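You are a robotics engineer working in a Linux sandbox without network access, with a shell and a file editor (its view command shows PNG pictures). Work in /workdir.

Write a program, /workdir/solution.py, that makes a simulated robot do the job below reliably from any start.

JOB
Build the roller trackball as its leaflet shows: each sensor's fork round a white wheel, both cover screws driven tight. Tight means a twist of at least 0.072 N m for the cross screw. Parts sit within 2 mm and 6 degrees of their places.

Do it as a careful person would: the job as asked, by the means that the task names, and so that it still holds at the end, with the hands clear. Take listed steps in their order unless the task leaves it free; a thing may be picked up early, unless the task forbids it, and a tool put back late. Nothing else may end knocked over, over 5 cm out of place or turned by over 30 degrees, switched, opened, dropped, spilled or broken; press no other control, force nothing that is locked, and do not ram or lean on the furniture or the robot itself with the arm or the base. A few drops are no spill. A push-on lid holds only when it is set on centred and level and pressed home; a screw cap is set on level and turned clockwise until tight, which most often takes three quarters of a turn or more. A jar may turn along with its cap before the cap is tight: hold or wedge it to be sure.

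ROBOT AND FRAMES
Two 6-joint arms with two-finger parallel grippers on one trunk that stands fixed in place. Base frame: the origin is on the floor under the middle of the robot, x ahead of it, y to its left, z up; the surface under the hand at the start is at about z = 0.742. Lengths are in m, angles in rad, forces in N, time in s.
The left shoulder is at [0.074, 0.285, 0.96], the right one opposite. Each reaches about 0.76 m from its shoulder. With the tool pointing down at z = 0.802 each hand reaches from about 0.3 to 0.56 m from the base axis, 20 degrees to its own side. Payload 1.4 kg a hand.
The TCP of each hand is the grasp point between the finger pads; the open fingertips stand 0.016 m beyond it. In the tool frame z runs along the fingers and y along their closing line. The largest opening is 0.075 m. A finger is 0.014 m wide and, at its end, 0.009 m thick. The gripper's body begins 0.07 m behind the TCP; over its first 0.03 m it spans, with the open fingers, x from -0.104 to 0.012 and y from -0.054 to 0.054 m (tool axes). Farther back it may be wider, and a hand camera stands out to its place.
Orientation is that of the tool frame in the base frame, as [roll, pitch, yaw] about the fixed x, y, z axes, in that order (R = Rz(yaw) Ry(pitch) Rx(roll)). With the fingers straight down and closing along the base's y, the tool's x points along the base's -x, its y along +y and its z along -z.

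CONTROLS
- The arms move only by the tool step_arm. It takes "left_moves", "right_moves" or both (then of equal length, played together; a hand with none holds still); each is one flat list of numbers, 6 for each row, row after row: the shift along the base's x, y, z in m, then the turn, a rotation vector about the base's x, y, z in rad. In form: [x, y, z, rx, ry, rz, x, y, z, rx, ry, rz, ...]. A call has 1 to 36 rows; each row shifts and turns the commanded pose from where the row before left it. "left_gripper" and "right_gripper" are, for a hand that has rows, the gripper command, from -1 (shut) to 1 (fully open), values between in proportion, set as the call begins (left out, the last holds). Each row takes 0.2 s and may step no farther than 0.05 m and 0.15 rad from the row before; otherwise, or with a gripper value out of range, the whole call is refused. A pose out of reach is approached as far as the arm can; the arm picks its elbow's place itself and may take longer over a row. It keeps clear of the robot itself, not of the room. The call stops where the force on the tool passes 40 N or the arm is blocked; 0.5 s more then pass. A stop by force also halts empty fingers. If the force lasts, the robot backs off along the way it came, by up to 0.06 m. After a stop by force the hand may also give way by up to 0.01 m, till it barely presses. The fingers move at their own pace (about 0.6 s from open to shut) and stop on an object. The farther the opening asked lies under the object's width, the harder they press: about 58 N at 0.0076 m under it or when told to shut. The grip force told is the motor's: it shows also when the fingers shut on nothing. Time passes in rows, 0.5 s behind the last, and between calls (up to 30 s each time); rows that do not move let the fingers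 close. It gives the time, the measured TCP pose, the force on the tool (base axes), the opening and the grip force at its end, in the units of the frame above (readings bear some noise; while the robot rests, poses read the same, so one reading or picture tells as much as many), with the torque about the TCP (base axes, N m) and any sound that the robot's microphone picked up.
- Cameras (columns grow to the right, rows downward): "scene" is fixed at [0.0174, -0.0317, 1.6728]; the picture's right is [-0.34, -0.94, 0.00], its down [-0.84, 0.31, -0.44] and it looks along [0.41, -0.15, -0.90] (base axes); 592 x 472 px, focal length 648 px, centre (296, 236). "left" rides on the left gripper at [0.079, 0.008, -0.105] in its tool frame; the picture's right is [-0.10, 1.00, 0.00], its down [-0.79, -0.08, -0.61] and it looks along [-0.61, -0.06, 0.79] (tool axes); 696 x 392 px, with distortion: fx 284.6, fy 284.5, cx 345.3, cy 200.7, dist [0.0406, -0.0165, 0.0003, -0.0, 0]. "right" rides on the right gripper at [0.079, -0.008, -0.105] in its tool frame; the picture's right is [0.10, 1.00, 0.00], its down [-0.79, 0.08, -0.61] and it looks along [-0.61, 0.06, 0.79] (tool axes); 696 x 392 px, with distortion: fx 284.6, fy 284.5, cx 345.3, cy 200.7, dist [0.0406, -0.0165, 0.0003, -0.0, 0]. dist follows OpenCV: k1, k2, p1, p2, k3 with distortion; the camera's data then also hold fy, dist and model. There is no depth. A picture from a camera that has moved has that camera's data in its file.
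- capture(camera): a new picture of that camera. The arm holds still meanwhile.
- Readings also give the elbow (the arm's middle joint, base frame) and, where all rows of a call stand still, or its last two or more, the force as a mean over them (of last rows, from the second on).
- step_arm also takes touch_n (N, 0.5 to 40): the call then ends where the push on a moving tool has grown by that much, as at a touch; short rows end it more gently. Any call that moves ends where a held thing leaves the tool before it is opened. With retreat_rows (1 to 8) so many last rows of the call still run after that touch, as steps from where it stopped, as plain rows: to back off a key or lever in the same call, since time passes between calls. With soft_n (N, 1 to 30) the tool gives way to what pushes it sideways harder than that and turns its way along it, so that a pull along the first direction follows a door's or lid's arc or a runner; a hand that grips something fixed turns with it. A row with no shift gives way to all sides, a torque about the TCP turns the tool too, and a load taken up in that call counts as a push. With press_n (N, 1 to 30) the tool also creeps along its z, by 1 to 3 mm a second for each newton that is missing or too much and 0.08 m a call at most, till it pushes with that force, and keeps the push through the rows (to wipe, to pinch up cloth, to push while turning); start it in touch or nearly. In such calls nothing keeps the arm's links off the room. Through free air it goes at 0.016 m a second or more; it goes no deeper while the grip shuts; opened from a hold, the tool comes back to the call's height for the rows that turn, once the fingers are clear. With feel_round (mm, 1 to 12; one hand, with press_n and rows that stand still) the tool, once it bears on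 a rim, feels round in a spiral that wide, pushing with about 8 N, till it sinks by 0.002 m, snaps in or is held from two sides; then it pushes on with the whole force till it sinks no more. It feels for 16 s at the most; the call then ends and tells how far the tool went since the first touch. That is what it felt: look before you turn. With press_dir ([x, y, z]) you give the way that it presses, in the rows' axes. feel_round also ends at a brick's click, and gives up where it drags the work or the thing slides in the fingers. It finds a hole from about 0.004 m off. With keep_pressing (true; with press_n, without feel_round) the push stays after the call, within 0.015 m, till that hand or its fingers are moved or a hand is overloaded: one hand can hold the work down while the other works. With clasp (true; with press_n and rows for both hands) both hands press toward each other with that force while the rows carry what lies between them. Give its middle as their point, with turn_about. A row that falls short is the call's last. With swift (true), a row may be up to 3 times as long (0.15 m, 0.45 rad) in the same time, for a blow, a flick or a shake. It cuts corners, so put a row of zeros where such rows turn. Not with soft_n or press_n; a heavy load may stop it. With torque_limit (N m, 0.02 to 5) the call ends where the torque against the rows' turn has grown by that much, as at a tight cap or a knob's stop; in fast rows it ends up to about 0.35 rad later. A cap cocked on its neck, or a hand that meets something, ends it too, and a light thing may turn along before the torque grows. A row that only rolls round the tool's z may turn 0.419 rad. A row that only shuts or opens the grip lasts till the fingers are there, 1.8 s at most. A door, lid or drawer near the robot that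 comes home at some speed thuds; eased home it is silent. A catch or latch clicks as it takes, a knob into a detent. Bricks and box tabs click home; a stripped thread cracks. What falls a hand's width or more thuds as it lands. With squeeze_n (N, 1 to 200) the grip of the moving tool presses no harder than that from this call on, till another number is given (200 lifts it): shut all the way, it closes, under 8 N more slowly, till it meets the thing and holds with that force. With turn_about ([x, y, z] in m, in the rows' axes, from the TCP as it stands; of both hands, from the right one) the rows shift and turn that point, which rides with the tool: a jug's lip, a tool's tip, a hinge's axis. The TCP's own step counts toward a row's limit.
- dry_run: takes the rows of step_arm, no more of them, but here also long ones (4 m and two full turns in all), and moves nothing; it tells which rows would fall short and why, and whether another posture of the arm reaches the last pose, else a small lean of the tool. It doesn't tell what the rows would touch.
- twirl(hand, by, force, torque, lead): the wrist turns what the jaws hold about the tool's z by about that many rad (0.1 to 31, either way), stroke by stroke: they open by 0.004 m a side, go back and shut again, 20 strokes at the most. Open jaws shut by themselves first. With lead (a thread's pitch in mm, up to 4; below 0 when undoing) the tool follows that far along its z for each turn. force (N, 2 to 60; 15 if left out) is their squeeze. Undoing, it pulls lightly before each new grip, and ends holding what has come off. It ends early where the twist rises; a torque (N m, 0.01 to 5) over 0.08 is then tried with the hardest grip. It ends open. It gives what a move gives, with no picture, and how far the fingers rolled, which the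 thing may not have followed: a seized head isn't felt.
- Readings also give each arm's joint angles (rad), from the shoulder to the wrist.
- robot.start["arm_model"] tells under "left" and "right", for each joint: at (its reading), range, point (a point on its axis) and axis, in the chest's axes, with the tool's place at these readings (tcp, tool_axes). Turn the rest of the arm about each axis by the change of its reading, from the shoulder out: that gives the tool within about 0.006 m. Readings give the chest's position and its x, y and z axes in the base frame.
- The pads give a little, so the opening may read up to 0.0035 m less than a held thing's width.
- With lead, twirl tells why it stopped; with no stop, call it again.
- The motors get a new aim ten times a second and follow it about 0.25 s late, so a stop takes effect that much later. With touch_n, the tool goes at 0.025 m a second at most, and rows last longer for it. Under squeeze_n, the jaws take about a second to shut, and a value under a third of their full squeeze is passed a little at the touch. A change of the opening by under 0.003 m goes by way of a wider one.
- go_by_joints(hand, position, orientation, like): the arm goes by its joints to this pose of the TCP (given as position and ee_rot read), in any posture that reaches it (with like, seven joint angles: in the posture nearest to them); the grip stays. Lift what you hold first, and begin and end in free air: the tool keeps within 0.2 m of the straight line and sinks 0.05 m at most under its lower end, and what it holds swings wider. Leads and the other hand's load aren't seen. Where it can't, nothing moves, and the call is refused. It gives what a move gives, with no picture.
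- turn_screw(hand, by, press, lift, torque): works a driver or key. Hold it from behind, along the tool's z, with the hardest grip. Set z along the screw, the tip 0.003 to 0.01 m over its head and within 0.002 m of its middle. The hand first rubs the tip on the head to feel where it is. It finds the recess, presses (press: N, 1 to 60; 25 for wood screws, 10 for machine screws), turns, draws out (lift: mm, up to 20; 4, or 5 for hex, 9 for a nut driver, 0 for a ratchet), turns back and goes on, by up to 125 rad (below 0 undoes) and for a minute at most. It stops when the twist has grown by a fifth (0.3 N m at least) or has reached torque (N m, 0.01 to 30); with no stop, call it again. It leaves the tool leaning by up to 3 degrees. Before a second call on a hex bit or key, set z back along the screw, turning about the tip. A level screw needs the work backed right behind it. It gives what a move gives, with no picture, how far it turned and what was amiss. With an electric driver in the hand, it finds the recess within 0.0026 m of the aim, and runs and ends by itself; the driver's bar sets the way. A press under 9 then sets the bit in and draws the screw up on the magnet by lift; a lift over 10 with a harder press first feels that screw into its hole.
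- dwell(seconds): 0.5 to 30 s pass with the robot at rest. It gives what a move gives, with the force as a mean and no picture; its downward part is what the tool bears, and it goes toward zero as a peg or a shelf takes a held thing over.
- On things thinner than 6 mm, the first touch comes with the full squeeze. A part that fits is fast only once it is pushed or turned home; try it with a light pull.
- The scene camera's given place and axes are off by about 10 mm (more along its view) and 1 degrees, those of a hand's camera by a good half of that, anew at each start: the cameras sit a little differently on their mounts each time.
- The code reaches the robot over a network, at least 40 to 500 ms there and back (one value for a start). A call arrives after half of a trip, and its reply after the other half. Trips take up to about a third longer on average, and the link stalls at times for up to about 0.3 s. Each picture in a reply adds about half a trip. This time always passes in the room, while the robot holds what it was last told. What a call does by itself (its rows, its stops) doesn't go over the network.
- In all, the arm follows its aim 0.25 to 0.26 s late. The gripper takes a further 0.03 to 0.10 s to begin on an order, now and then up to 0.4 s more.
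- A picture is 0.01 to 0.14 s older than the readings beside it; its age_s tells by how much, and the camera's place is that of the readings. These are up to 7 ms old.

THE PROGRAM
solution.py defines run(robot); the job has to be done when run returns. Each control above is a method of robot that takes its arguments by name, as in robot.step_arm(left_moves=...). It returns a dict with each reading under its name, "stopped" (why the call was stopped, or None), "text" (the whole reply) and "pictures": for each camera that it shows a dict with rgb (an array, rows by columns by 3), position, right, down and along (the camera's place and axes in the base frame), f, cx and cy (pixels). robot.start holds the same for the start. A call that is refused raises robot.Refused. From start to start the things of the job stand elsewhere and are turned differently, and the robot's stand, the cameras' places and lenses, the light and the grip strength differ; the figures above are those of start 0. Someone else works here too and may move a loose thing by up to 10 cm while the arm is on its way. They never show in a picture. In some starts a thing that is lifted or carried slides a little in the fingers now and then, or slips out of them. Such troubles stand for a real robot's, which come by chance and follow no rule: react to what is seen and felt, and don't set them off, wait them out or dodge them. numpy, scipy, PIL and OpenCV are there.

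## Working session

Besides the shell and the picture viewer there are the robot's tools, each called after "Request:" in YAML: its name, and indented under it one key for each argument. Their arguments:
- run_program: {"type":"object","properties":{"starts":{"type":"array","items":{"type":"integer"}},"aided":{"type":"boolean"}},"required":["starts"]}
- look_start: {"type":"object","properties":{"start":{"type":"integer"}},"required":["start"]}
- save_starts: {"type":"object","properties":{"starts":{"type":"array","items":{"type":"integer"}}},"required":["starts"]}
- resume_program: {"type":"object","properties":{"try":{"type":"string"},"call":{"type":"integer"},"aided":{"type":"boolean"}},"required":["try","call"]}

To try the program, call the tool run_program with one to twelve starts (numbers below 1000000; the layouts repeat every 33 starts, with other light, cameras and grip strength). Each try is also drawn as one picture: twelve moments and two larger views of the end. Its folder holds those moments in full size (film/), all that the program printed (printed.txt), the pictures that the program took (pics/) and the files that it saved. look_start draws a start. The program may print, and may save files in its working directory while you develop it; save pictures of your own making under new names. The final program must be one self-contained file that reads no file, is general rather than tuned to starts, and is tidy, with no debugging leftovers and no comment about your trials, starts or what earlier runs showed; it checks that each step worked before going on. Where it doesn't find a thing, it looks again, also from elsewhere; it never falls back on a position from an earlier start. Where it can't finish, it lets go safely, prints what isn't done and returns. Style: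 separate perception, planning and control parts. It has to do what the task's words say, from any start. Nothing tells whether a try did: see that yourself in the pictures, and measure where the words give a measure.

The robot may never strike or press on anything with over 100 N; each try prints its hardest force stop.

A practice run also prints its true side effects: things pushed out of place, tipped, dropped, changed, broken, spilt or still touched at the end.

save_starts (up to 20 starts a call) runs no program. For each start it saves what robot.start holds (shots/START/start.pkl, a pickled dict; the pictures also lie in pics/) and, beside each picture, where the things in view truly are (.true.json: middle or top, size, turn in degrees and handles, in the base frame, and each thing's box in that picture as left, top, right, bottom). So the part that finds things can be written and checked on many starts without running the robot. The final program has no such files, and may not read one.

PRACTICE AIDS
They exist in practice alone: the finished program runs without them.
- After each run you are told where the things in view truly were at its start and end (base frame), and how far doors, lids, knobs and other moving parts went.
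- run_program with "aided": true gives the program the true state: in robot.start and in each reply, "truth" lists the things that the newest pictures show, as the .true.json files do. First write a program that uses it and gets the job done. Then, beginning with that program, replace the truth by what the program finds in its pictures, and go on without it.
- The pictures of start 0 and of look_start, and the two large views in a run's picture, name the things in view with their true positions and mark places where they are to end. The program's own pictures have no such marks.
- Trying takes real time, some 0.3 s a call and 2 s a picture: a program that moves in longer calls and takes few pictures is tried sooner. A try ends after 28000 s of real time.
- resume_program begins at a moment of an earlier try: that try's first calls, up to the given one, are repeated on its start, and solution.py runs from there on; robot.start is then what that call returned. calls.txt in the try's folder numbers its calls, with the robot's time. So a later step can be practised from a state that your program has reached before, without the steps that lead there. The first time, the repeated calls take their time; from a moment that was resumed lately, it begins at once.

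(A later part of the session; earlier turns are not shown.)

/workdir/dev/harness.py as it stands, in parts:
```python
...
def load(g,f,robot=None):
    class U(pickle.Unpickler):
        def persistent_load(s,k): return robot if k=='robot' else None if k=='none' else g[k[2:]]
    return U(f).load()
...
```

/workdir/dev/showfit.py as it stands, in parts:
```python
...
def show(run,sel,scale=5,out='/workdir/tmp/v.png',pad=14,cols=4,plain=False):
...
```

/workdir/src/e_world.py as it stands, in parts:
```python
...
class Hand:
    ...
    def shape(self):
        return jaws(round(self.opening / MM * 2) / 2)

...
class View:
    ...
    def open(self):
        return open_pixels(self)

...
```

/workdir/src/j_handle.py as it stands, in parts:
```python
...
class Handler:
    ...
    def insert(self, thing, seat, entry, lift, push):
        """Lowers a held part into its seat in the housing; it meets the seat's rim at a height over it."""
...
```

View /workdir/tmp/v.png

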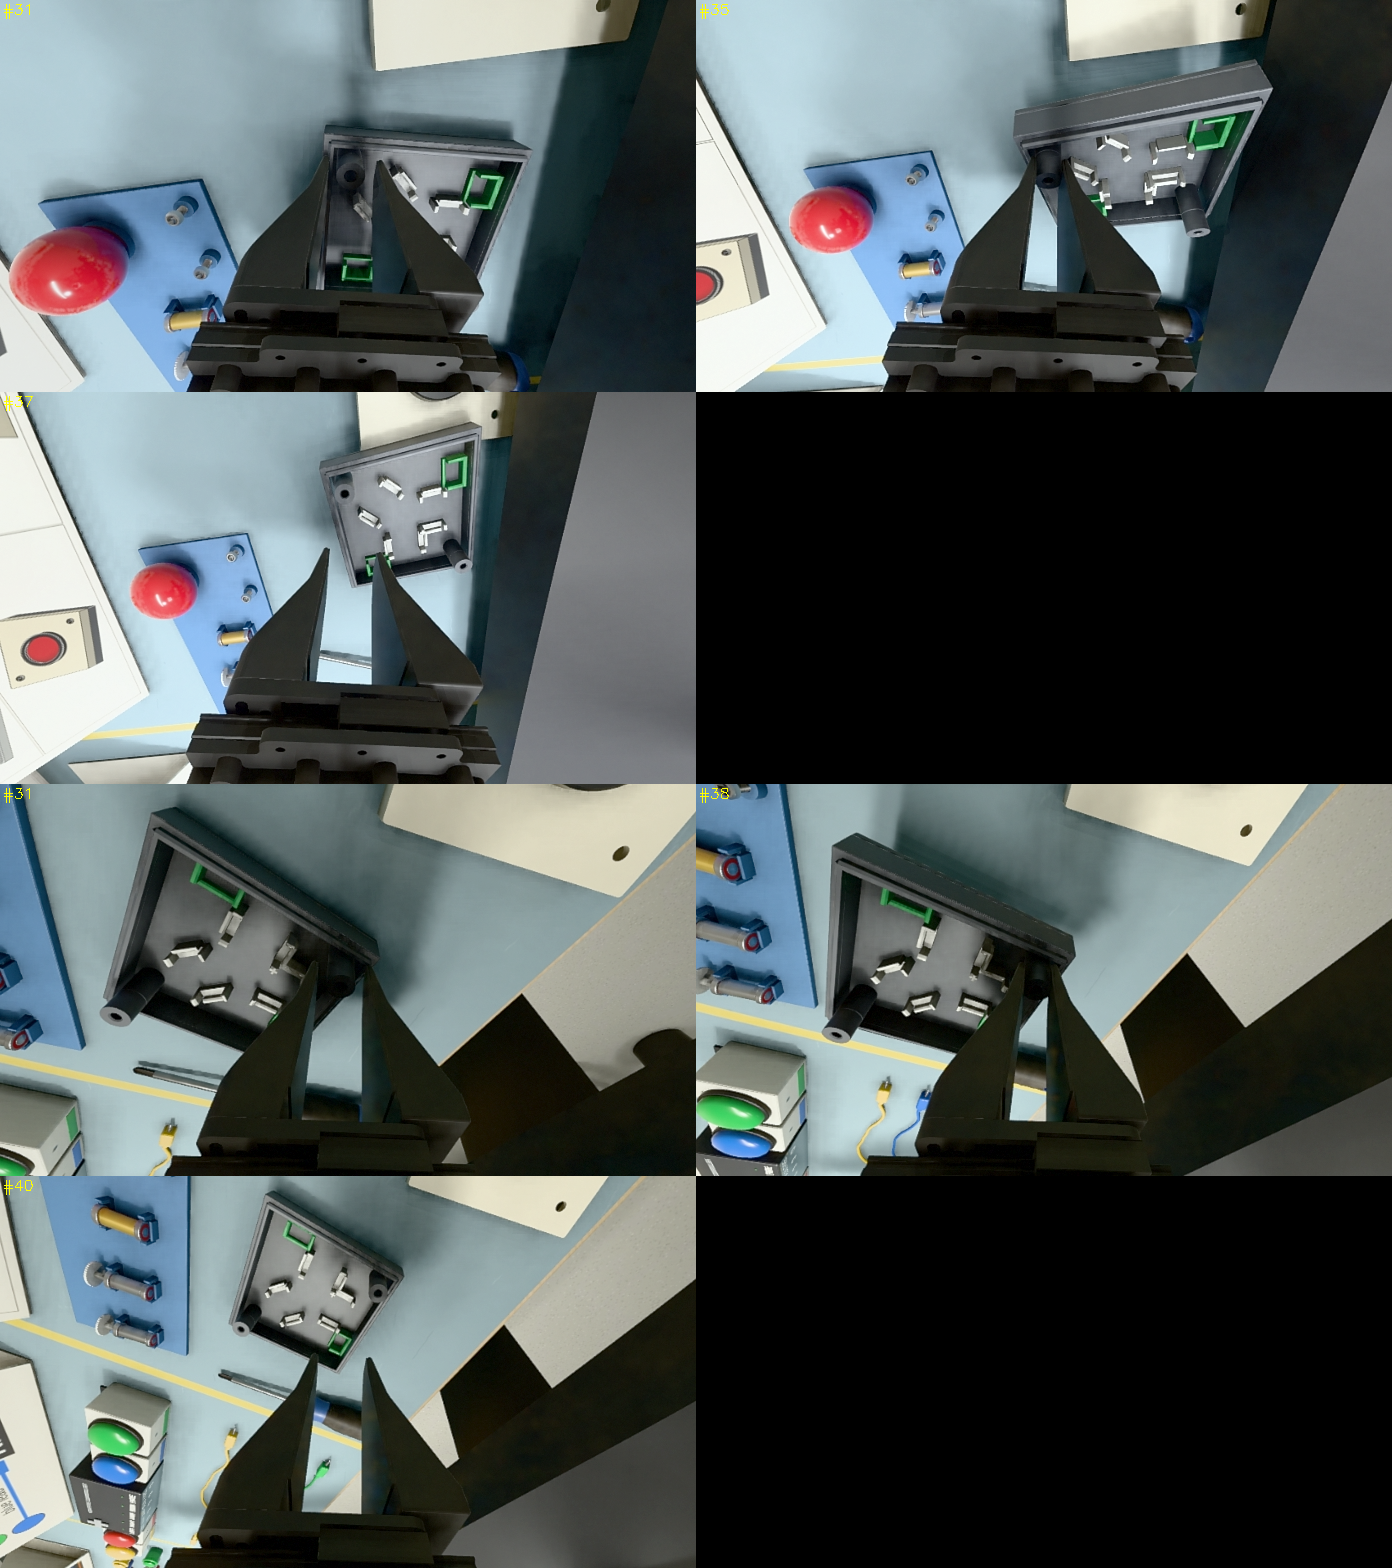

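```bash
cd /workdir; grep -v "^  File\|^    \|^$" runs/036_start10/trace.txt | grep -n "!! #195" -B12 -A40 | cut -c1-170; python - <<'E'
import pickle
for s in (0,2,3,5,9,10):
    S,L=pickle.load(open(f'/workdir/runs/036_start{s}/log.pkl','rb'))
    print(s,'truth' in S[0],len(L))
E
ls runs/036_start10; cat runs/036_start10/printed.txt | head -30
```

```text
292-  #188 r move1 err [-0.2 0.3 -0.1 0.0 0.1 -0.0] at [362.7 -48.5 795.1]
293-  #189 r move10 push err [-1.5 -0.6 -2.6 0.1 -0.0 0.0] at [359.5 -50.8 782.8]
294-  #190 r move4 push err [0.6 -0.2 0.0 0.1 -0.2 -0.0] at [360.1 -51.1 778.5]
295-  release sensor 1 at [26.8 41.5 5.1 0.1 -0.1 -0.0]
296-  #191 jaws 0.023 -> 22.8 0.2N
297-  #192 r move9 err [0.2 -1.3 0.3 0.1 -0.2 -0.1] at [360.4 -52.3 814. ]
298-  #193 obs housing ok 0.76 n646 [0.4 -0.6 0.1 -0.0 -0.0 -0.0]
299-  #193 ins sensor 1 ok 0.76 n119 [-0.4 0.3 0.2 -0.2 0.3 0.2]
300-  take sensor 2 right tool z [0.17, 0.03, -0.98] x [-0.97, -0.15, -0.17]
301-  #194 r move18 err [-0.1 -0.3 -0.2 -0.1 0.0 -0.1] at [ 455.6 -261.9  809.2]
302-  #195 obs rest ok 0.90 n936 [1.8 -0.2 -1.2 -0.1 -0.2 0.1]
303-  #195 obs sensor 2 FAIL 0.00 n0 [0.0 0.0 0.0 0.0 0.0 0.0]
304:!! #195 fit the sensors: the sensor 2 is not where it was expected
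305-  #196 r move5 err [0.8 0.1 0.3 -0.1 0.0 0.1] at [ 456.6 -259.8  860.9]
306-  #197 r move12 err [0.2 -0.1 0.1 -0.1 -0.0 0.1] at [ 261.6 -339.8  966.4]
307-  #199 r move6 err [0.8 0.0 -0.6 -0.0 -0.1 -0.1] at [ 342.7 -338.3  969. ]
308-  #201 r move6 err [-0.6 -0.9 0.6 -0.1 -0.0 -0.4] at [ 420.8 -337.8  974. ]
309-  #203 r move11 err [-2.0 0.4 -0.2 -0.1 0.1 0.3] at [ 416.3 -119.3  973.3]
310-  #205 r move6 err [0.2 -0.6 -1.1 -0.2 0.3 -0.2] at [ 339.  -121.3  958.5]
311-  #207 r move6 err [0.3 -0.5 -0.4 -0.1 -0.0 0.0] at [ 258.4 -122.5  965.9]
312-  #209 r move17 err [2.7 3.2 -1.9 0.2 0.2 1.0] at [ 252.7 -446.8  978.1]
313-  #210 l move16 err [-0.2 0.3 0.1 -0.2 -0.1 -0.0] at [261.1 124.6 967.8]
314-  #212 l move6 err [0.8 1.0 0.4 0.1 -0.0 0.0] at [342.  126.  959.8]
315-  #214 l move6 err [-0.6 0.1 1.1 0.0 -0.1 0.1] at [419.5 125.9 972.5]
316-  #198 obs housing ok 0.78 n1162 [-2.6 -0.7 -2.5 -0.1 0.3 0.1]
317-  #198 obs cover ok 0.69 n503 [0.3 0.7 0.6 0.0 0.0 -0.0]
318-  #198 obs rest ok 0.87 n486 [0.2 0.2 0.4 0.1 0.0 -0.0]
319-  #198 obs driver ok 0.71 n236 [0.1 0.1 0.2 0.0 0.0 -0.0]
320-  #200 obs housing ok 0.72 n1074 [1.7 -1.8 -0.9 -0.2 -0.2 -0.0]
321-  #200 obs cover ok 0.70 n284 [-0.0 -0.0 0.3 -0.0 0.0 -0.0]
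322-  #200 obs rest ok 0.88 n947 [-0.0 -0.0 0.1 0.0 -0.0 0.0]
323-  #202 obs rest ok 0.86 n932 [0.9 0.1 -0.2 0.0 -0.1 0.1]
324-  #204 obs rest ok 0.82 n763 [-0.6 0.9 1.1 0.2 0.1 0.0]
325-  #206 obs housing ok 0.73 n1078 [1.1 0.3 -0.3 0.0 -0.1 -0.0]
326-  #206 obs cover ok 0.75 n272 [0.4 0.1 -0.8 0.0 -0.1 -0.1]
327-  #206 obs rest ok 0.86 n806 [0.3 0.1 0.1 0.0 -0.0 -0.0]
328-  #206 obs driver ok 0.60 n157 [-0.2 0.1 0.6 0.1 0.1 0.0]
329-  #208 obs housing ok 0.78 n1265 [-1.4 -0.9 -0.7 -0.1 0.2 -0.0]
330-  #208 obs cover ok 0.73 n534 [-0.1 0.2 0.4 0.0 0.0 0.0]
331-  #208 obs rest ok 0.85 n864 [0.1 0.0 0.2 0.0 -0.0 0.0]
332-  #208 obs driver ok 0.76 n290 [-0.6 -0.1 0.4 0.0 -0.0 0.1]
333-  #211 obs housing ok 0.54 n600 [0.8 2.2 -1.1 0.2 -0.1 -0.0]
334-  #211 obs cover ok 0.73 n516 [0.0 0.1 -0.1 -0.1 -0.0 -0.1]
335-  #211 obs rest ok 0.57 n287 [0.1 0.2 0.5 0.1 0.0 -0.0]
336-  #211 obs driver ok 0.59 n252 [0.5 0.1 -0.2 -0.0 0.0 -0.1]
337-  #213 obs housing ok 0.64 n978 [2.5 -1.5 1.7 -0.3 -0.3 0.1]
338-  #213 obs rest ok 0.67 n627 [0.3 0.0 -0.2 -0.0 -0.1 0.0]
339-  #213 obs driver ok 0.69 n200 [0.6 -0.0 -0.3 -0.0 0.0 -0.1]
340-  #215 obs rest ok 0.72 n788 [1.1 1.1 0.8 0.1 -0.1 0.1]
341-  #216 l move16 err [-0.6 0.7 1.0 -0.2 0.0 -0.0] at [249.4 420.7 981. ]
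342-  #217 r move13 err [0.5 -0.7 0.1 -0.0 -0.3 -0.1] at [ 431.  -338.8  823.2]
343-  #218 obs rest ok 0.86 n521 [1.2 -1.9 -1.4 -0.3 -0.0 0.2]
344-  #218 identify [ 420.1 -338.1  764. ] 1.03 n133
0 True 301
2 True 364
3 True 488
5 True 185
9 True 261
10 True 314
calls.txt
ck_0_0.pkl
ck_1_27.pkl
ck_2_43.pkl
ck_3_124.pkl
ck_4_148.pkl
ck_5_241.pkl
ck_6_260.pkl
end.pkl
film
film.png
fits.pkl
log.pkl
pics
printed.txt
solution.py
trace.txt
#195 fit the sensors: the sensor 2 is not where it was expected
#270 put the cover on: the housing is not where it was expected
#289 put the cover on: cannot see the cover
#292 put the cover on: the housing is not where it was expected
#311 put the cover on: cannot see the cover
#314 put the cover on: the housing is not where it was expected
FAILED in 6 put the cover on RuntimeError('gave up') call 314
```

```bash
cd /workdir; for s in 0 2 5; do echo "=== $s"; grep -v "^  File\|^    \|^$" runs/036_start$s/trace.txt | grep "!! .*not where" -m1 -B8 -A3 | cut -c1-170; done; cat dev/showfit.py
```

```text
=== 0
  #252 r move1 err [-0.5 0.6 -0.1 -0.1 0.0 0.1] at [ 262.1 -284.2  781.8]
  #253 jaws 0 -> 56.8 57.9N
  #254 r move9 err [1.6 0.4 0.5 0.0 -0.1 -0.0] at [ 263.8 -284.   817.5]
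  #255 held cover 0.59 n342 | 0.58 n338 -> [-0.1 0.0 0.0 -0.2 0.0 -0.1]
  #256 r move12 err [0.3 3.2 0.8 0.3 -0.3 0.4] at [ 334.  -135.6  859.8]
  #257 obs driver ok 0.74 n67 [1.6 0.7 0.3 0.1 -0.1 -0.2]
  #257 obs rest ok 0.83 n658 [-1.4 -0.8 -2.3 -0.3 0.1 0.0]
  #257 obs housing FAIL 0.37 n190 [-0.1 0.3 0.2 0.0 0.0 0.0]
!! #257 put the cover on: the housing is not where it was expected
  #258 r move17 err [-2.1 -0.0 1.6 -0.1 0.2 0.1] at [ 236.8 -345.5  976.2]
  #260 r move6 err [2.5 -2.1 1.1 -0.1 -0.3 -0.3] at [ 319.8 -347.3  972.4]
  #262 r move6 err [3.8 -0.7 3.4 -0.2 -0.9 -0.1] at [ 400.4 -345.6  970.4]
=== 2
  #314 obs cover ok 0.67 n400 [0.0 -0.3 -0.1 -0.0 0.1 -0.1]
  #315 r move1 err [-0.3 0.1 0.2 -0.0 -0.0 0.1] at [ 377.8 -238.9  782.1]
  #316 jaws 0 -> 56.5 57.7N
  #317 r move9 err [0.7 0.4 2.1 0.0 0.1 0.0] at [ 378.5 -238.5  819.3]
  #318 held cover 0.58 n338 | 0.58 n341 -> [-0.0 0.0 -0.0 -0.1 0.2 -0.1]
  #319 r move24 err [-0.0 -0.6 2.2 0.4 -0.3 -0.1] at [ 349.9 -104.2  862. ]
  #320 obs driver ok 0.75 n241 [-1.5 1.1 0.8 0.2 0.2 -0.0]
  #320 obs housing FAIL 0.10 n45 [1.6 -0.2 0.8 -0.0 -0.0 0.2]
!! #320 put the cover on: the housing is not where it was expected
  #321 r move17 err [-1.9 -1.0 1.7 -0.4 0.3 0.1] at [ 256.4 -345.5  969.9]
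  #323 r move6 err [-1.5 1.4 0.7 -0.1 0.1 -0.1] at [ 336.9 -342.4  971.4]
  #325 r move6 err [2.6 -1.1 2.0 -0.2 -0.6 -0.1] at [ 420.2 -344.1  975.5]
=== 5
  #91 obs rest ok 0.67 n629 [-2.1 -2.0 2.5 -0.1 0.4 0.2]
  #91 obs driver ok 0.58 n177 [1.8 -0.4 -1.4 0.0 -0.2 -0.0]
  #91 obs housing ok 0.40 n508 [-0.1 1.0 0.1 -0.0 0.0 -0.0]
  #91 held idler roller 0.69 n104 | 0.67 n105
  #92 r move6 err [-0.5 -0.7 -1.4 -0.2 0.1 0.2] at [345.9 -78.6 776.1]
  #93 obs rest ok 0.81 n670 [-1.8 0.5 -0.0 0.0 0.1 0.0]
  #93 obs driver FAIL 0.47 n126 [0.5 -0.0 -0.9 -0.0 -0.2 0.0]
  #93 obs housing FAIL 0.38 n459 [-0.1 -0.3 -0.1 0.0 -0.0 0.1]
!! #93 fit the idler roller: the housing is not where it was expected
  #94 r move5 err [0.7 -0.4 -1.3 -0.0 0.1 -0.0] at [346.1 -80.1 825.1]
  #95 r move15 err [-0.9 -0.4 1.0 0.2 -0.3 0.0] at [ 253.2 -341.1  968.5]
  #97 r move6 err [1.2 -1.0 -0.9 0.1 -0.1 -0.3] at [ 335.2 -341.8  967.7]
"""usage: showfit.py run name call,call,... [scale]: draws fits of a run"""
import sys;sys.path.insert(0,'/workdir/dev')
from lib import *
import harness
def loadrun(run):
    g=globals();F=harness.load(g,open(f'/workdir/runs/{run}/fits.pkl','rb'));S,L=pickle.load(open(f'/workdir/runs/{run}/log.pkl','rb'))
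    P={c:r['pictures'] for c,n,k,r in L if n=='capture'}
    def pic(f):
        d=dict(P[f['call']][f['hand']]);d['rgb']=cv2.imdecode(d['rgb'],1);return Picture(d,f['gain'])
    def bodies(f): return [(jaws(round(x[1]*2)/2) if isinstance(x,tuple) else x,y) for x,y in f['bodies']]
    return F,pic,bodies,L
def show(run,sel,scale=5,out='/workdir/tmp/v.png',pad=14,cols=4,plain=False):
    F,pic,bodies,L=loadrun(run);ims=[]
    for name,c in sel:
        for f in F:
            if f['call']==c and f['name'].startswith(name):
                p=pic(f);px=p.project(apply(f['frame'],f['shape'].corners));roi=[*np.maximum(px.min(0)-pad,0).astype(int),*(px.max(0)+pad).astype(int)]
                s=min(scale,420/max(roi[2]-roi[0],roi[3]-roi[1]))
                for n in ((0,1) if plain else (1,)):
                    im=draw(p,[(f['shape'],f['frame'],f['up'])]+bodies(f),s,roi,show=n) if n else cv2.resize((255*np.clip(p.rgb[roi[1]:roi[3],roi[0]:roi[2],::-1],0,1)**.7).astype(np.uint8),None,fx=s,fy=s,interpolation=cv2.INTER_CUBIC)
                    cv2.putText(im,f'#{c}',(2,14),0,.5,(0,255,255),1);ims.append(im)
                break
    h=max(i.shape[0] for i in ims);w=max(i.shape[1] for i in ims);cols=min(cols,len(ims));rows=-(-len(ims)//cols);M=np.zeros((rows*h,cols*w,3),np.uint8)
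    for k,i in enumerate(ims): M[k//cols*h:k//cols*h+i.shape[0],k%cols*w:k%cols*w+i.shape[1]]=i
    cv2.imwrite(out,M)
if __name__=='__main__':
    show(sys.argv[1],[(sys.argv[2],int(c)) for c in sys.argv[3].split(',')],plain=len(sys.argv)>4)
```

```bash
cd /workdir; cat > tmp/multi.py <<'E'
import sys;sys.path.insert(0,'/workdir/dev')
from showfit import *
# args: run:name:call ...
ims=[]
for a in sys.argv[1:]:
    r,n,c=a.split(':');show(r,[(n,int(c))],plain=True,out='/workdir/tmp/_m.png');ims.append(cv2.imread('/workdir/tmp/_m.png'))
cols=2 if max(i.shape[1] for i in ims)<=850 else 1
h=max(i.shape[0] for i in ims);w=max(i.shape[1] for i in ims);rows=-(-len(ims)//cols);M=np.zeros((rows*h,cols*w,3),np.uint8)
for k,i in enumerate(ims): M[k//cols*h:k//cols*h+i.shape[0],k%cols*w:k%cols*w+i.shape[1]]=i
cv2.imwrite('/workdir/tmp/v.png',M)
E
OMP_NUM_THREADS=1 python tmp/multi.py 036_start0:housing:257 036_start2:housing:320 036_start10:housing:270 036_start5:housing:93; python - <<'E'
import pickle
S,L=pickle.load(open('/workdir/runs/036_start10/log.pkl','rb'))
last={}
for c,n,k,r in L:
    for t in r.get('truth',[]):
        if 'sensor' in t['name']:
            v=(t['centre'],t.get('yaw'))
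            if last.get(t['name'])!=v and (c<150 or c>190) and c<222: print(c,n,t['name'],v)
            last[t['name']]=v
E
```

```text
1 step_arm optical fork sensor ([0.45, -0.265, 0.756], 101.0)
1 step_arm optical fork sensor ([0.425, -0.338, 0.756], -49.0)
2 step_arm optical fork sensor ([0.45, -0.265, 0.756], 101.0)
2 step_arm optical fork sensor ([0.425, -0.338, 0.756], -49.0)
3 capture optical fork sensor ([0.45, -0.265, 0.756], 101.0)
3 capture optical fork sensor ([0.425, -0.338, 0.756], -49.0)
4 step_arm optical fork sensor ([0.45, -0.265, 0.756], 101.0)
4 step_arm optical fork sensor ([0.425, -0.338, 0.756], -49.0)
5 capture optical fork sensor ([0.45, -0.265, 0.756], 101.0)
5 capture optical fork sensor ([0.425, -0.338, 0.756], -49.0)
6 step_arm optical fork sensor ([0.45, -0.265, 0.756], 101.0)
6 step_arm optical fork sensor ([0.425, -0.338, 0.756], -49.0)
7 capture optical fork sensor ([0.45, -0.265, 0.756], 101.0)
7 capture optical fork sensor ([0.425, -0.338, 0.756], -49.0)
8 step_arm optical fork sensor ([0.45, -0.265, 0.756], 101.0)
8 step_arm optical fork sensor ([0.425, -0.338, 0.756], -49.0)
9 capture optical fork sensor ([0.45, -0.265, 0.756], 101.0)
9 capture optical fork sensor ([0.425, -0.338, 0.756], -49.0)
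10 step_arm optical fork sensor ([0.45, -0.265, 0.756], 101.0)
10 step_arm optical fork sensor ([0.425, -0.338, 0.756], -49.0)
11 capture optical fork sensor ([0.45, -0.265, 0.756], 101.0)
11 capture optical fork sensor ([0.425, -0.338, 0.756], -49.0)
12 step_arm optical fork sensor ([0.45, -0.265, 0.756], 101.0)
12 step_arm optical fork sensor ([0.425, -0.338, 0.756], -49.0)
13 capture optical fork sensor ([0.45, -0.265, 0.756], 101.0)
13 capture optical fork sensor ([0.425, -0.338, 0.756], -49.0)
14 step_arm optical fork sensor ([0.45, -0.265, 0.756], 101.0)
14 step_arm optical fork sensor ([0.425, -0.338, 0.756], -49.0)
15 step_arm optical fork sensor ([0.45, -0.265, 0.756], 101.0)
15 step_arm optical fork sensor ([0.425, -0.338, 0.756], -49.0)
16 capture optical fork sensor ([0.45, -0.265, 0.756], 101.0)
16 capture optical fork sensor ([0.425, -0.338, 0.756], -49.0)
17 step_arm optical fork sensor ([0.45, -0.265, 0.756], 101.0)
17 step_arm optical fork sensor ([0.425, -0.338, 0.756], -49.0)
18 capture optical fork sensor ([0.45, -0.265, 0.756], 101.0)
18 capture optical fork sensor ([0.425, -0.338, 0.756], -49.0)
19 step_arm optical fork sensor ([0.45, -0.265, 0.756], 101.0)
19 step_arm optical fork sensor ([0.425, -0.338, 0.756], -49.0)
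20 capture optical fork sensor ([0.45, -0.265, 0.756], 101.0)
20 capture optical fork sensor ([0.425, -0.338, 0.756], -49.0)
21 step_arm optical fork sensor ([0.45, -0.265, 0.756], 101.0)
21 step_arm optical fork sensor ([0.425, -0.338, 0.756], -49.0)
22 step_arm optical fork sensor ([0.45, -0.265, 0.756], 101.0)
22 step_arm optical fork sensor ([0.425, -0.338, 0.756], -49.0)
23 capture optical fork sensor ([0.45, -0.265, 0.756], 101.0)
23 capture optical fork sensor ([0.425, -0.338, 0.756], -49.0)
24 step_arm optical fork sensor ([0.45, -0.265, 0.756], 101.0)
24 step_arm optical fork sensor ([0.425, -0.338, 0.756], -49.0)
25 capture optical fork sensor ([0.45, -0.265, 0.756], 101.0)
25 capture optical fork sensor ([0.425, -0.338, 0.756], -49.0)
26 step_arm optical fork sensor ([0.45, -0.265, 0.756], 101.0)
26 step_arm optical fork sensor ([0.425, -0.338, 0.756], -49.0)
27 capture optical fork sensor ([0.45, -0.265, 0.756], 101.0)
27 capture optical fork sensor ([0.425, -0.338, 0.756], -49.0)
28 step_arm optical fork sensor ([0.45, -0.265, 0.756], 101.0)
28 step_arm optical fork sensor ([0.425, -0.338, 0.756], -49.0)
29 capture optical fork sensor ([0.45, -0.265, 0.756], 101.0)
29 capture optical fork sensor ([0.425, -0.338, 0.756], -49.0)
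30 step_arm optical fork sensor ([0.45, -0.265, 0.756], 101.0)
30 step_arm optical fork sensor ([0.425, -0.338, 0.756], -49.0)
31 capture optical fork sensor ([0.45, -0.265, 0.756], 101.0)
31 capture optical fork sensor ([0.425, -0.338, 0.756], -49.0)
32 step_arm optical fork sensor ([0.45, -0.265, 0.756], 101.0)
32 step_arm optical fork sensor ([0.425, -0.338, 0.756], -49.0)
33 step_arm optical fork sensor ([0.45, -0.265, 0.756], 101.0)
33 step_arm optical fork sensor ([0.425, -0.338, 0.756], -49.0)
34 step_arm optical fork sensor ([0.45, -0.265, 0.756], 101.0)
34 step_arm optical fork sensor ([0.425, -0.338, 0.756], -49.0)
35 step_arm optical fork sensor ([0.45, -0.265, 0.756], 101.0)
35 step_arm optical fork sensor ([0.425, -0.338, 0.756], -49.0)
36 capture optical fork sensor ([0.45, -0.265, 0.756], 101.0)
36 capture optical fork sensor ([0.425, -0.338, 0.756], -49.0)
37 step_arm optical fork sensor ([0.45, -0.265, 0.756], 101.0)
37 step_arm optical fork sensor ([0.425, -0.338, 0.756], -49.0)
38 capture optical fork sensor ([0.45, -0.265, 0.756], 101.0)
38 capture optical fork sensor ([0.425, -0.338, 0.756], -49.0)
39 step_arm optical fork sensor ([0.45, -0.265, 0.756], 101.0)
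39 step_arm optical fork sensor ([0.425, -0.338, 0.756], -49.0)
40 step_arm optical fork sensor ([0.45, -0.265, 0.756], 101.0)
40 step_arm optical fork sensor ([0.425, -0.338, 0.756], -49.0)
41 step_arm optical fork sensor ([0.45, -0.265, 0.756], 101.0)
41 step_arm optical fork sensor ([0.425, -0.338, 0.756], -49.0)
42 step_arm optical fork sensor ([0.45, -0.265, 0.756], 101.0)
42 step_arm optical fork sensor ([0.425, -0.338, 0.756], -49.0)
43 capture optical fork sensor ([0.45, -0.265, 0.756], 101.0)
43 capture optical fork sensor ([0.425, -0.338, 0.756], -49.0)
44 step_arm optical fork sensor ([0.45, -0.265, 0.756], 101.0)
44 step_arm optical fork sensor ([0.425, -0.338, 0.756], -49.0)
45 step_arm optical fork sensor ([0.45, -0.265, 0.756], 101.0)
45 step_arm optical fork sensor ([0.425, -0.338, 0.756], -49.0)
46 capture optical fork sensor ([0.45, -0.265, 0.756], 101.0)
46 capture optical fork sensor ([0.425, -0.338, 0.756], -49.0)
47 step_arm optical fork sensor ([0.45, -0.265, 0.756], 101.0)
47 step_arm optical fork sensor ([0.425, -0.338, 0.756], -49.0)
48 capture optical fork sensor ([0.45, -0.265, 0.756], 101.0)
48 capture optical fork sensor ([0.425, -0.338, 0.756], -49.0)
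49 step_arm optical fork sensor ([0.45, -0.265, 0.756], 101.0)
49 step_arm optical fork sensor ([0.425, -0.338, 0.756], -49.0)
50 step_arm optical fork sensor ([0.45, -0.265, 0.756], 101.0)
50 step_arm optical fork sensor ([0.425, -0.338, 0.756], -49.0)
51 step_arm optical fork sensor ([0.45, -0.265, 0.756], 101.0)
51 step_arm optical fork sensor ([0.425, -0.338, 0.756], -49.0)
52 step_arm optical fork sensor ([0.45, -0.265, 0.756], 101.0)
52 step_arm optical fork sensor ([0.425, -0.338, 0.756], -49.0)
53 step_arm optical fork sensor ([0.45, -0.265, 0.756], 101.0)
53 step_arm optical fork sensor ([0.425, -0.338, 0.756], -49.0)
54 step_arm optical fork sensor ([0.45, -0.265, 0.756], 101.0)
54 step_arm optical fork sensor ([0.425, -0.338, 0.756], -49.0)
55 capture optical fork sensor ([0.45, -0.265, 0.756], 101.0)
55 capture optical fork sensor ([0.425, -0.338, 0.756], -49.0)
56 step_arm optical fork sensor ([0.45, -0.265, 0.756], 101.0)
56 step_arm optical fork sensor ([0.425, -0.338, 0.756], -49.0)
57 capture optical fork sensor ([0.45, -0.265, 0.756], 101.0)
57 capture optical fork sensor ([0.425, -0.338, 0.756], -49.0)
58 step_arm optical fork sensor ([0.45, -0.265, 0.756], 101.0)
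58 step_arm optical fork sensor ([0.425, -0.338, 0.756], -49.0)
59 capture optical fork sensor ([0.45, -0.265, 0.756], 101.0)
59 capture optical fork sensor ([0.425, -0.338, 0.756], -49.0)
60 step_arm optical fork sensor ([0.45, -0.265, 0.756], 101.0)
60 step_arm optical fork sensor ([0.425, -0.338, 0.756], -49.0)
61 step_arm optical fork sensor ([0.45, -0.265, 0.756], 101.0)
61 step_arm optical fork sensor ([0.425, -0.338, 0.756], -49.0)
62 step_arm optical fork sensor ([0.45, -0.265, 0.756], 101.0)
62 step_arm optical fork sensor ([0.425, -0.338, 0.756], -49.0)
63 step_arm optical fork sensor ([0.45, -0.265, 0.756], 101.0)
63 step_arm optical fork sensor ([0.425, -0.338, 0.756], -49.0)
64 step_arm optical fork sensor ([0.45, -0.265, 0.756], 101.0)
64 step_arm optical fork sensor ([0.425, -0.338, 0.756], -49.0)
65 step_arm optical fork sensor ([0.45, -0.265, 0.756], 101.0)
65 step_arm optical fork sensor ([0.425, -0.338, 0.756], -49.0)
66 capture optical fork sensor ([0.45, -0.265, 0.756], 101.0)
66 capture optical fork sensor ([0.425, -0.338, 0.756], -49.0)
67 step_arm optical fork sensor ([0.45, -0.265, 0.756], 101.0)
67 step_arm optical fork sensor ([0.425, -0.338, 0.756], -49.0)
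68 step_arm optical fork sensor ([0.45, -0.265, 0.756], 101.0)
68 step_arm optical fork sensor ([0.425, -0.338, 0.756], -49.0)
69 capture optical fork sensor ([0.45, -0.265, 0.756], 101.0)
69 capture optical fork sensor ([0.425, -0.338, 0.756], -49.0)
70 step_arm optical fork sensor ([0.45, -0.265, 0.756], 101.0)
70 step_arm optical fork sensor ([0.425, -0.338, 0.756], -49.0)
71 capture optical fork sensor ([0.45, -0.265, 0.756], 101.0)
71 capture optical fork sensor ([0.425, -0.338, 0.756], -49.0)
72 step_arm optical fork sensor ([0.45, -0.265, 0.756], 101.0)
72 step_arm optical fork sensor ([0.425, -0.338, 0.756], -49.0)
73 step_arm optical fork sensor ([0.45, -0.265, 0.756], 101.0)
73 step_arm optical fork sensor ([0.425, -0.338, 0.756], -49.0)
74 step_arm optical fork sensor ([0.45, -0.265, 0.756], 101.0)
74 step_arm optical fork sensor ([0.425, -0.338, 0.756], -49.0)
75 step_arm optical fork sensor ([0.45, -0.265, 0.756], 101.0)
75 step_arm optical fork sensor ([0.425, -0.338, 0.756], -49.0)
76 step_arm optical fork sensor ([0.45, -0.265, 0.756], 101.0)
76 step_arm optical fork sensor ([0.425, -0.338, 0.756], -49.0)
77 step_arm optical fork sensor ([0.45, -0.265, 0.756], 101.0)
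77 step_arm optical fork sensor ([0.425, -0.338, 0.756], -49.0)
78 step_arm optical fork sensor ([0.45, -0.265, 0.756], 101.0)
78 step_arm optical fork sensor ([0.425, -0.338, 0.756], -49.0)
79 step_arm optical fork sensor ([0.45, -0.265, 0.756], 101.0)
79 step_arm optical fork sensor ([0.425, -0.338, 0.756], -49.0)
80 capture optical fork sensor ([0.45, -0.265, 0.756], 101.0)
80 capture optical fork sensor ([0.425, -0.338, 0.756], -49.0)
81 step_arm optical fork sensor ([0.45, -0.265, 0.756], 101.0)
81 step_arm optical fork sensor ([0.425, -0.338, 0.756], -49.0)
82 capture optical fork sensor ([0.45, -0.265, 0.756], 101.0)
82 capture optical fork sensor ([0.425, -0.338, 0.756], -49.0)
83 step_arm optical fork sensor ([0.45, -0.265, 0.756], 101.0)
83 step_arm optical fork sensor ([0.425, -0.338, 0.756], -49.0)
84 capture optical fork sensor ([0.45, -0.265, 0.756], 101.0)
84 capture optical fork sensor ([0.425, -0.338, 0.756], -49.0)
85 step_arm optical fork sensor ([0.45, -0.265, 0.756], 101.0)
85 step_arm optical fork sensor ([0.425, -0.338, 0.756], -49.0)
86 step_arm optical fork sensor ([0.45, -0.265, 0.756], 101.0)
86 step_arm optical fork sensor ([0.425, -0.338, 0.756], -49.0)
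87 step_arm optical fork sensor ([0.45, -0.265, 0.756], 101.0)
87 step_arm optical fork sensor ([0.425, -0.338, 0.756], -49.0)
88 capture optical fork sensor ([0.45, -0.265, 0.756], 101.0)
88 capture optical fork sensor ([0.425, -0.338, 0.756], -49.0)
89 step_arm optical fork sensor ([0.45, -0.265, 0.756], 101.0)
89 step_arm optical fork sensor ([0.425, -0.338, 0.756], -49.0)
90 capture optical fork sensor ([0.45, -0.265, 0.756], 101.0)
90 capture optical fork sensor ([0.425, -0.338, 0.756], -49.0)
91 step_arm optical fork sensor ([0.45, -0.265, 0.756], 101.0)
91 step_arm optical fork sensor ([0.425, -0.338, 0.756], -49.0)
92 step_arm optical fork sensor ([0.45, -0.265, 0.756], 101.0)
92 step_arm optical fork sensor ([0.425, -0.338, 0.756], -49.0)
93 step_arm optical fork sensor ([0.45, -0.265, 0.756], 101.0)
93 step_arm optical fork sensor ([0.425, -0.338, 0.756], -49.0)
94 step_arm optical fork sensor ([0.45, -0.265, 0.756], 101.0)
94 step_arm optical fork sensor ([0.425, -0.338, 0.756], -49.0)
95 capture optical fork sensor ([0.45, -0.265, 0.756], 101.0)
95 capture optical fork sensor ([0.425, -0.338, 0.756], -49.0)
96 step_arm optical fork sensor ([0.45, -0.265, 0.756], 101.0)
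96 step_arm optical fork sensor ([0.425, -0.338, 0.756], -49.0)
97 capture optical fork sensor ([0.45, -0.265, 0.756], 101.0)
97 capture optical fork sensor ([0.425, -0.338, 0.756], -49.0)
98 step_arm optical fork sensor ([0.45, -0.265, 0.756], 101.0)
98 step_arm optical fork sensor ([0.425, -0.338, 0.756], -49.0)
99 step_arm optical fork sensor ([0.45, -0.265, 0.756], 101.0)
99 step_arm optical fork sensor ([0.425, -0.338, 0.756], -49.0)
100 step_arm optical fork sensor ([0.45, -0.265, 0.756], 101.0)
100 step_arm optical fork sensor ([0.425, -0.338, 0.756], -49.0)
101 step_arm optical fork sensor ([0.45, -0.265, 0.756], 101.0)
101 step_arm optical fork sensor ([0.425, -0.338, 0.756], -49.0)
102 step_arm optical fork sensor ([0.45, -0.265, 0.756], 101.0)
102 step_arm optical fork sensor ([0.425, -0.338, 0.756], -49.0)
103 capture optical fork sensor ([0.45, -0.265, 0.756], 101.0)
103 capture optical fork sensor ([0.425, -0.338, 0.756], -49.0)
104 step_arm optical fork sensor ([0.45, -0.265, 0.756], 101.0)
104 step_arm optical fork sensor ([0.425, -0.338, 0.756], -49.0)
105 capture optical fork sensor ([0.45, -0.265, 0.756], 101.0)
105 capture optical fork sensor ([0.425, -0.338, 0.756], -49.0)
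106 step_arm optical fork sensor ([0.45, -0.265, 0.756], 101.0)
106 step_arm optical fork sensor ([0.425, -0.338, 0.756], -49.0)
107 step_arm optical fork sensor ([0.45, -0.265, 0.756], 101.0)
107 step_arm optical fork sensor ([0.425, -0.338, 0.756], -49.0)
108 step_arm optical fork sensor ([0.45, -0.265, 0.756], 101.0)
108 step_arm optical fork sensor ([0.425, -0.338, 0.756], -49.0)
109 step_arm optical fork sensor ([0.45, -0.265, 0.756], 101.0)
109 step_arm optical fork sensor ([0.425, -0.338, 0.756], -49.0)
110 step_arm optical fork sensor ([0.45, -0.265, 0.756], 101.0)
110 step_arm optical fork sensor ([0.425, -0.338, 0.756], -49.0)
111 step_arm optical fork sensor ([0.45, -0.265, 0.756], 101.0)
111 step_arm optical fork sensor ([0.425, -0.338, 0.756], -49.0)
112 capture optical fork sensor ([0.45, -0.265, 0.756], 101.0)
112 capture optical fork sensor ([0.425, -0.338, 0.756], -49.0)
113 step_arm optical fork sensor ([0.45, -0.265, 0.756], 101.0)
113 step_arm optical fork sensor ([0.425, -0.338, 0.756], -49.0)
114 capture optical fork sensor ([0.45, -0.265, 0.756], 101.0)
114 capture optical fork sensor ([0.425, -0.338, 0.756], -49.0)
115 step_arm optical fork sensor ([0.45, -0.265, 0.756], 101.0)
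115 step_arm optical fork sensor ([0.425, -0.338, 0.756], -49.0)
116 step_arm optical fork sensor ([0.45, -0.265, 0.756], 101.0)
116 step_arm optical fork sensor ([0.425, -0.338, 0.756], -49.0)
117 step_arm optical fork sensor ([0.45, -0.265, 0.756], 101.0)
117 step_arm optical fork sensor ([0.425, -0.338, 0.756], -49.0)
118 step_arm optical fork sensor ([0.45, -0.265, 0.756], 101.0)
118 step_arm optical fork sensor ([0.425, -0.338, 0.756], -49.0)
119 step_arm optical fork sensor ([0.45, -0.265, 0.756], 101.0)
119 step_arm optical fork sensor ([0.425, -0.338, 0.756], -49.0)
120 step_arm optical fork sensor ([0.45, -0.265, 0.756], 101.0)
120 step_arm optical fork sensor ([0.425, -0.338, 0.756], -49.0)
121 step_arm optical fork sensor ([0.45, -0.265, 0.756], 101.0)
121 step_arm optical fork sensor ([0.425, -0.338, 0.756], -49.0)
122 step_arm optical fork sensor ([0.45, -0.265, 0.756], 101.0)
122 step_arm optical fork sensor ([0.425, -0.338, 0.756], -49.0)
123 step_arm optical fork sensor ([0.45, -0.265, 0.756], 101.0)
123 step_arm optical fork sensor ([0.425, -0.338, 0.756], -49.0)
124 capture optical fork sensor ([0.45, -0.265, 0.756], 101.0)
124 capture optical fork sensor ([0.425, -0.338, 0.756], -49.0)
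125 step_arm optical fork sensor ([0.45, -0.265, 0.756], 101.0)
125 step_arm optical fork sensor ([0.425, -0.338, 0.756], -49.0)
126 capture optical fork sensor ([0.45, -0.265, 0.756], 101.0)
126 capture optical fork sensor ([0.425, -0.338, 0.756], -49.0)
127 step_arm optical fork sensor ([0.45, -0.265, 0.756], 101.0)
127 step_arm optical fork sensor ([0.425, -0.338, 0.756], -49.0)
128 capture optical fork sensor ([0.45, -0.265, 0.756], 101.0)
128 capture optical fork sensor ([0.425, -0.338, 0.756], -49.0)
129 step_arm optical fork sensor ([0.45, -0.265, 0.756], 101.0)
129 step_arm optical fork sensor ([0.425, -0.338, 0.756], -49.0)
130 step_arm optical fork sensor ([0.45, -0.265, 0.756], 101.0)
130 step_arm optical fork sensor ([0.425, -0.338, 0.756], -49.0)
131 step_arm optical fork sensor ([0.45, -0.265, 0.756], 101.0)
131 step_arm optical fork sensor ([0.425, -0.338, 0.756], -49.0)
132 step_arm optical fork sensor ([0.45, -0.265, 0.756], 101.0)
132 step_arm optical fork sensor ([0.425, -0.338, 0.756], -49.0)
133 step_arm optical fork sensor ([0.45, -0.265, 0.756], 101.0)
133 step_arm optical fork sensor ([0.425, -0.338, 0.756], -49.0)
134 step_arm optical fork sensor ([0.45, -0.265, 0.756], 101.0)
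134 step_arm optical fork sensor ([0.425, -0.338, 0.756], -49.0)
135 step_arm optical fork sensor ([0.45, -0.265, 0.756], 101.0)
135 step_arm optical fork sensor ([0.425, -0.338, 0.756], -49.0)
136 step_arm optical fork sensor ([0.45, -0.265, 0.756], 101.0)
136 step_arm optical fork sensor ([0.425, -0.338, 0.756], -49.0)
137 capture optical fork sensor ([0.45, -0.265, 0.756], 101.0)
137 capture optical fork sensor ([0.425, -0.338, 0.756], -49.0)
138 step_arm optical fork sensor ([0.45, -0.265, 0.756], 101.0)
138 step_arm optical fork sensor ([0.425, -0.338, 0.756], -49.0)
139 capture optical fork sensor ([0.45, -0.265, 0.756], 101.0)
139 capture optical fork sensor ([0.425, -0.338, 0.756], -49.0)
140 step_arm optical fork sensor ([0.45, -0.265, 0.756], 101.0)
140 step_arm optical fork sensor ([0.425, -0.338, 0.756], -49.0)
141 capture optical fork sensor ([0.45, -0.265, 0.756], 101.0)
141 capture optical fork sensor ([0.425, -0.338, 0.756], -49.0)
142 step_arm optical fork sensor ([0.45, -0.265, 0.756], 101.0)
142 step_arm optical fork sensor ([0.425, -0.338, 0.756], -49.0)
143 step_arm optical fork sensor ([0.45, -0.265, 0.756], 101.0)
143 step_arm optical fork sensor ([0.425, -0.338, 0.756], -49.0)
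144 step_arm optical fork sensor ([0.45, -0.265, 0.756], 101.0)
144 step_arm optical fork sensor ([0.425, -0.338, 0.756], -49.0)
145 step_arm optical fork sensor ([0.45, -0.265, 0.756], 101.0)
145 step_arm optical fork sensor ([0.425, -0.338, 0.756], -49.0)
146 step_arm optical fork sensor ([0.45, -0.265, 0.756], 101.0)
146 step_arm optical fork sensor ([0.425, -0.338, 0.756], -49.0)
147 step_arm optical fork sensor ([0.45, -0.265, 0.756], 101.0)
147 step_arm optical fork sensor ([0.425, -0.338, 0.756], -49.0)
148 capture optical fork sensor ([0.45, -0.265, 0.756], 101.0)
148 capture optical fork sensor ([0.425, -0.338, 0.756], -49.0)
149 step_arm optical fork sensor ([0.45, -0.265, 0.756], 101.0)
149 step_arm optical fork sensor ([0.425, -0.338, 0.756], -49.0)
191 step_arm optical fork sensor ([0.45, -0.265, 0.756], 101.0)
191 step_arm optical fork sensor ([0.352, -0.058, 0.762], 21.0)
192 step_arm optical fork sensor ([0.45, -0.265, 0.756], 101.0)
192 step_arm optical fork sensor ([0.352, -0.058, 0.762], 21.0)
193 capture optical fork sensor ([0.45, -0.265, 0.756], 101.0)
193 capture optical fork sensor ([0.352, -0.058, 0.762], 21.0)
194 step_arm optical fork sensor ([0.414, -0.342, 0.756], 98.0)
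194 step_arm optical fork sensor ([0.352, -0.058, 0.762], 21.0)
195 capture optical fork sensor ([0.414, -0.342, 0.756], 98.0)
195 capture optical fork sensor ([0.352, -0.058, 0.762], 21.0)
196 step_arm optical fork sensor ([0.414, -0.342, 0.756], 98.0)
196 step_arm optical fork sensor ([0.352, -0.058, 0.762], 21.0)
197 step_arm optical fork sensor ([0.414, -0.342, 0.756], 98.0)
197 step_arm optical fork sensor ([0.352, -0.058, 0.762], 21.0)
198 capture optical fork sensor ([0.414, -0.342, 0.756], 98.0)
198 capture optical fork sensor ([0.352, -0.058, 0.762], 21.0)
199 step_arm optical fork sensor ([0.414, -0.342, 0.756], 98.0)
199 step_arm optical fork sensor ([0.352, -0.058, 0.762], 21.0)
200 capture optical fork sensor ([0.414, -0.342, 0.756], 98.0)
200 capture optical fork sensor ([0.352, -0.058, 0.762], 21.0)
201 step_arm optical fork sensor ([0.414, -0.342, 0.756], 98.0)
201 step_arm optical fork sensor ([0.352, -0.058, 0.762], 21.0)
202 capture optical fork sensor ([0.414, -0.342, 0.756], 98.0)
202 capture optical fork sensor ([0.352, -0.058, 0.762], 21.0)
203 step_arm optical fork sensor ([0.414, -0.342, 0.756], 98.0)
203 step_arm optical fork sensor ([0.352, -0.058, 0.762], 21.0)
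204 capture optical fork sensor ([0.414, -0.342, 0.756], 98.0)
204 capture optical fork sensor ([0.352, -0.058, 0.762], 21.0)
205 step_arm optical fork sensor ([0.414, -0.342, 0.756], 98.0)
205 step_arm optical fork sensor ([0.352, -0.058, 0.762], 21.0)
206 capture optical fork sensor ([0.414, -0.342, 0.756], 98.0)
206 capture optical fork sensor ([0.352, -0.058, 0.762], 21.0)
207 step_arm optical fork sensor ([0.414, -0.342, 0.756], 98.0)
207 step_arm optical fork sensor ([0.352, -0.058, 0.762], 21.0)
208 capture optical fork sensor ([0.414, -0.342, 0.756], 98.0)
208 capture optical fork sensor ([0.352, -0.058, 0.762], 21.0)
209 step_arm optical fork sensor ([0.414, -0.342, 0.756], 98.0)
209 step_arm optical fork sensor ([0.352, -0.058, 0.762], 21.0)
210 step_arm optical fork sensor ([0.414, -0.342, 0.756], 98.0)
210 step_arm optical fork sensor ([0.352, -0.058, 0.762], 21.0)
211 capture optical fork sensor ([0.414, -0.342, 0.756], 98.0)
211 capture optical fork sensor ([0.352, -0.058, 0.762], 21.0)
212 step_arm optical fork sensor ([0.414, -0.342, 0.756], 98.0)
212 step_arm optical fork sensor ([0.352, -0.058, 0.762], 21.0)
213 capture optical fork sensor ([0.414, -0.342, 0.756], 98.0)
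213 capture optical fork sensor ([0.352, -0.058, 0.762], 21.0)
214 step_arm optical fork sensor ([0.414, -0.342, 0.756], 98.0)
214 step_arm optical fork sensor ([0.352, -0.058, 0.762], 21.0)
215 capture optical fork sensor ([0.414, -0.342, 0.756], 98.0)
215 capture optical fork sensor ([0.352, -0.058, 0.762], 21.0)
216 step_arm optical fork sensor ([0.414, -0.342, 0.756], 98.0)
216 step_arm optical fork sensor ([0.352, -0.058, 0.762], 21.0)
217 step_arm optical fork sensor ([0.414, -0.342, 0.756], 98.0)
217 step_arm optical fork sensor ([0.352, -0.058, 0.762], 21.0)
218 capture optical fork sensor ([0.414, -0.342, 0.756], 98.0)
218 capture optical fork sensor ([0.352, -0.058, 0.762], 21.0)
219 step_arm optical fork sensor ([0.414, -0.342, 0.756], 98.0)
219 step_arm optical fork sensor ([0.352, -0.058, 0.762], 21.0)
220 capture optical fork sensor ([0.414, -0.342, 0.756], 98.0)
220 capture optical fork sensor ([0.352, -0.058, 0.762], 21.0)
221 step_arm optical fork sensor ([0.414, -0.342, 0.756], 98.0)
221 step_arm optical fork sensor ([0.352, -0.058, 0.762], 21.0)
```

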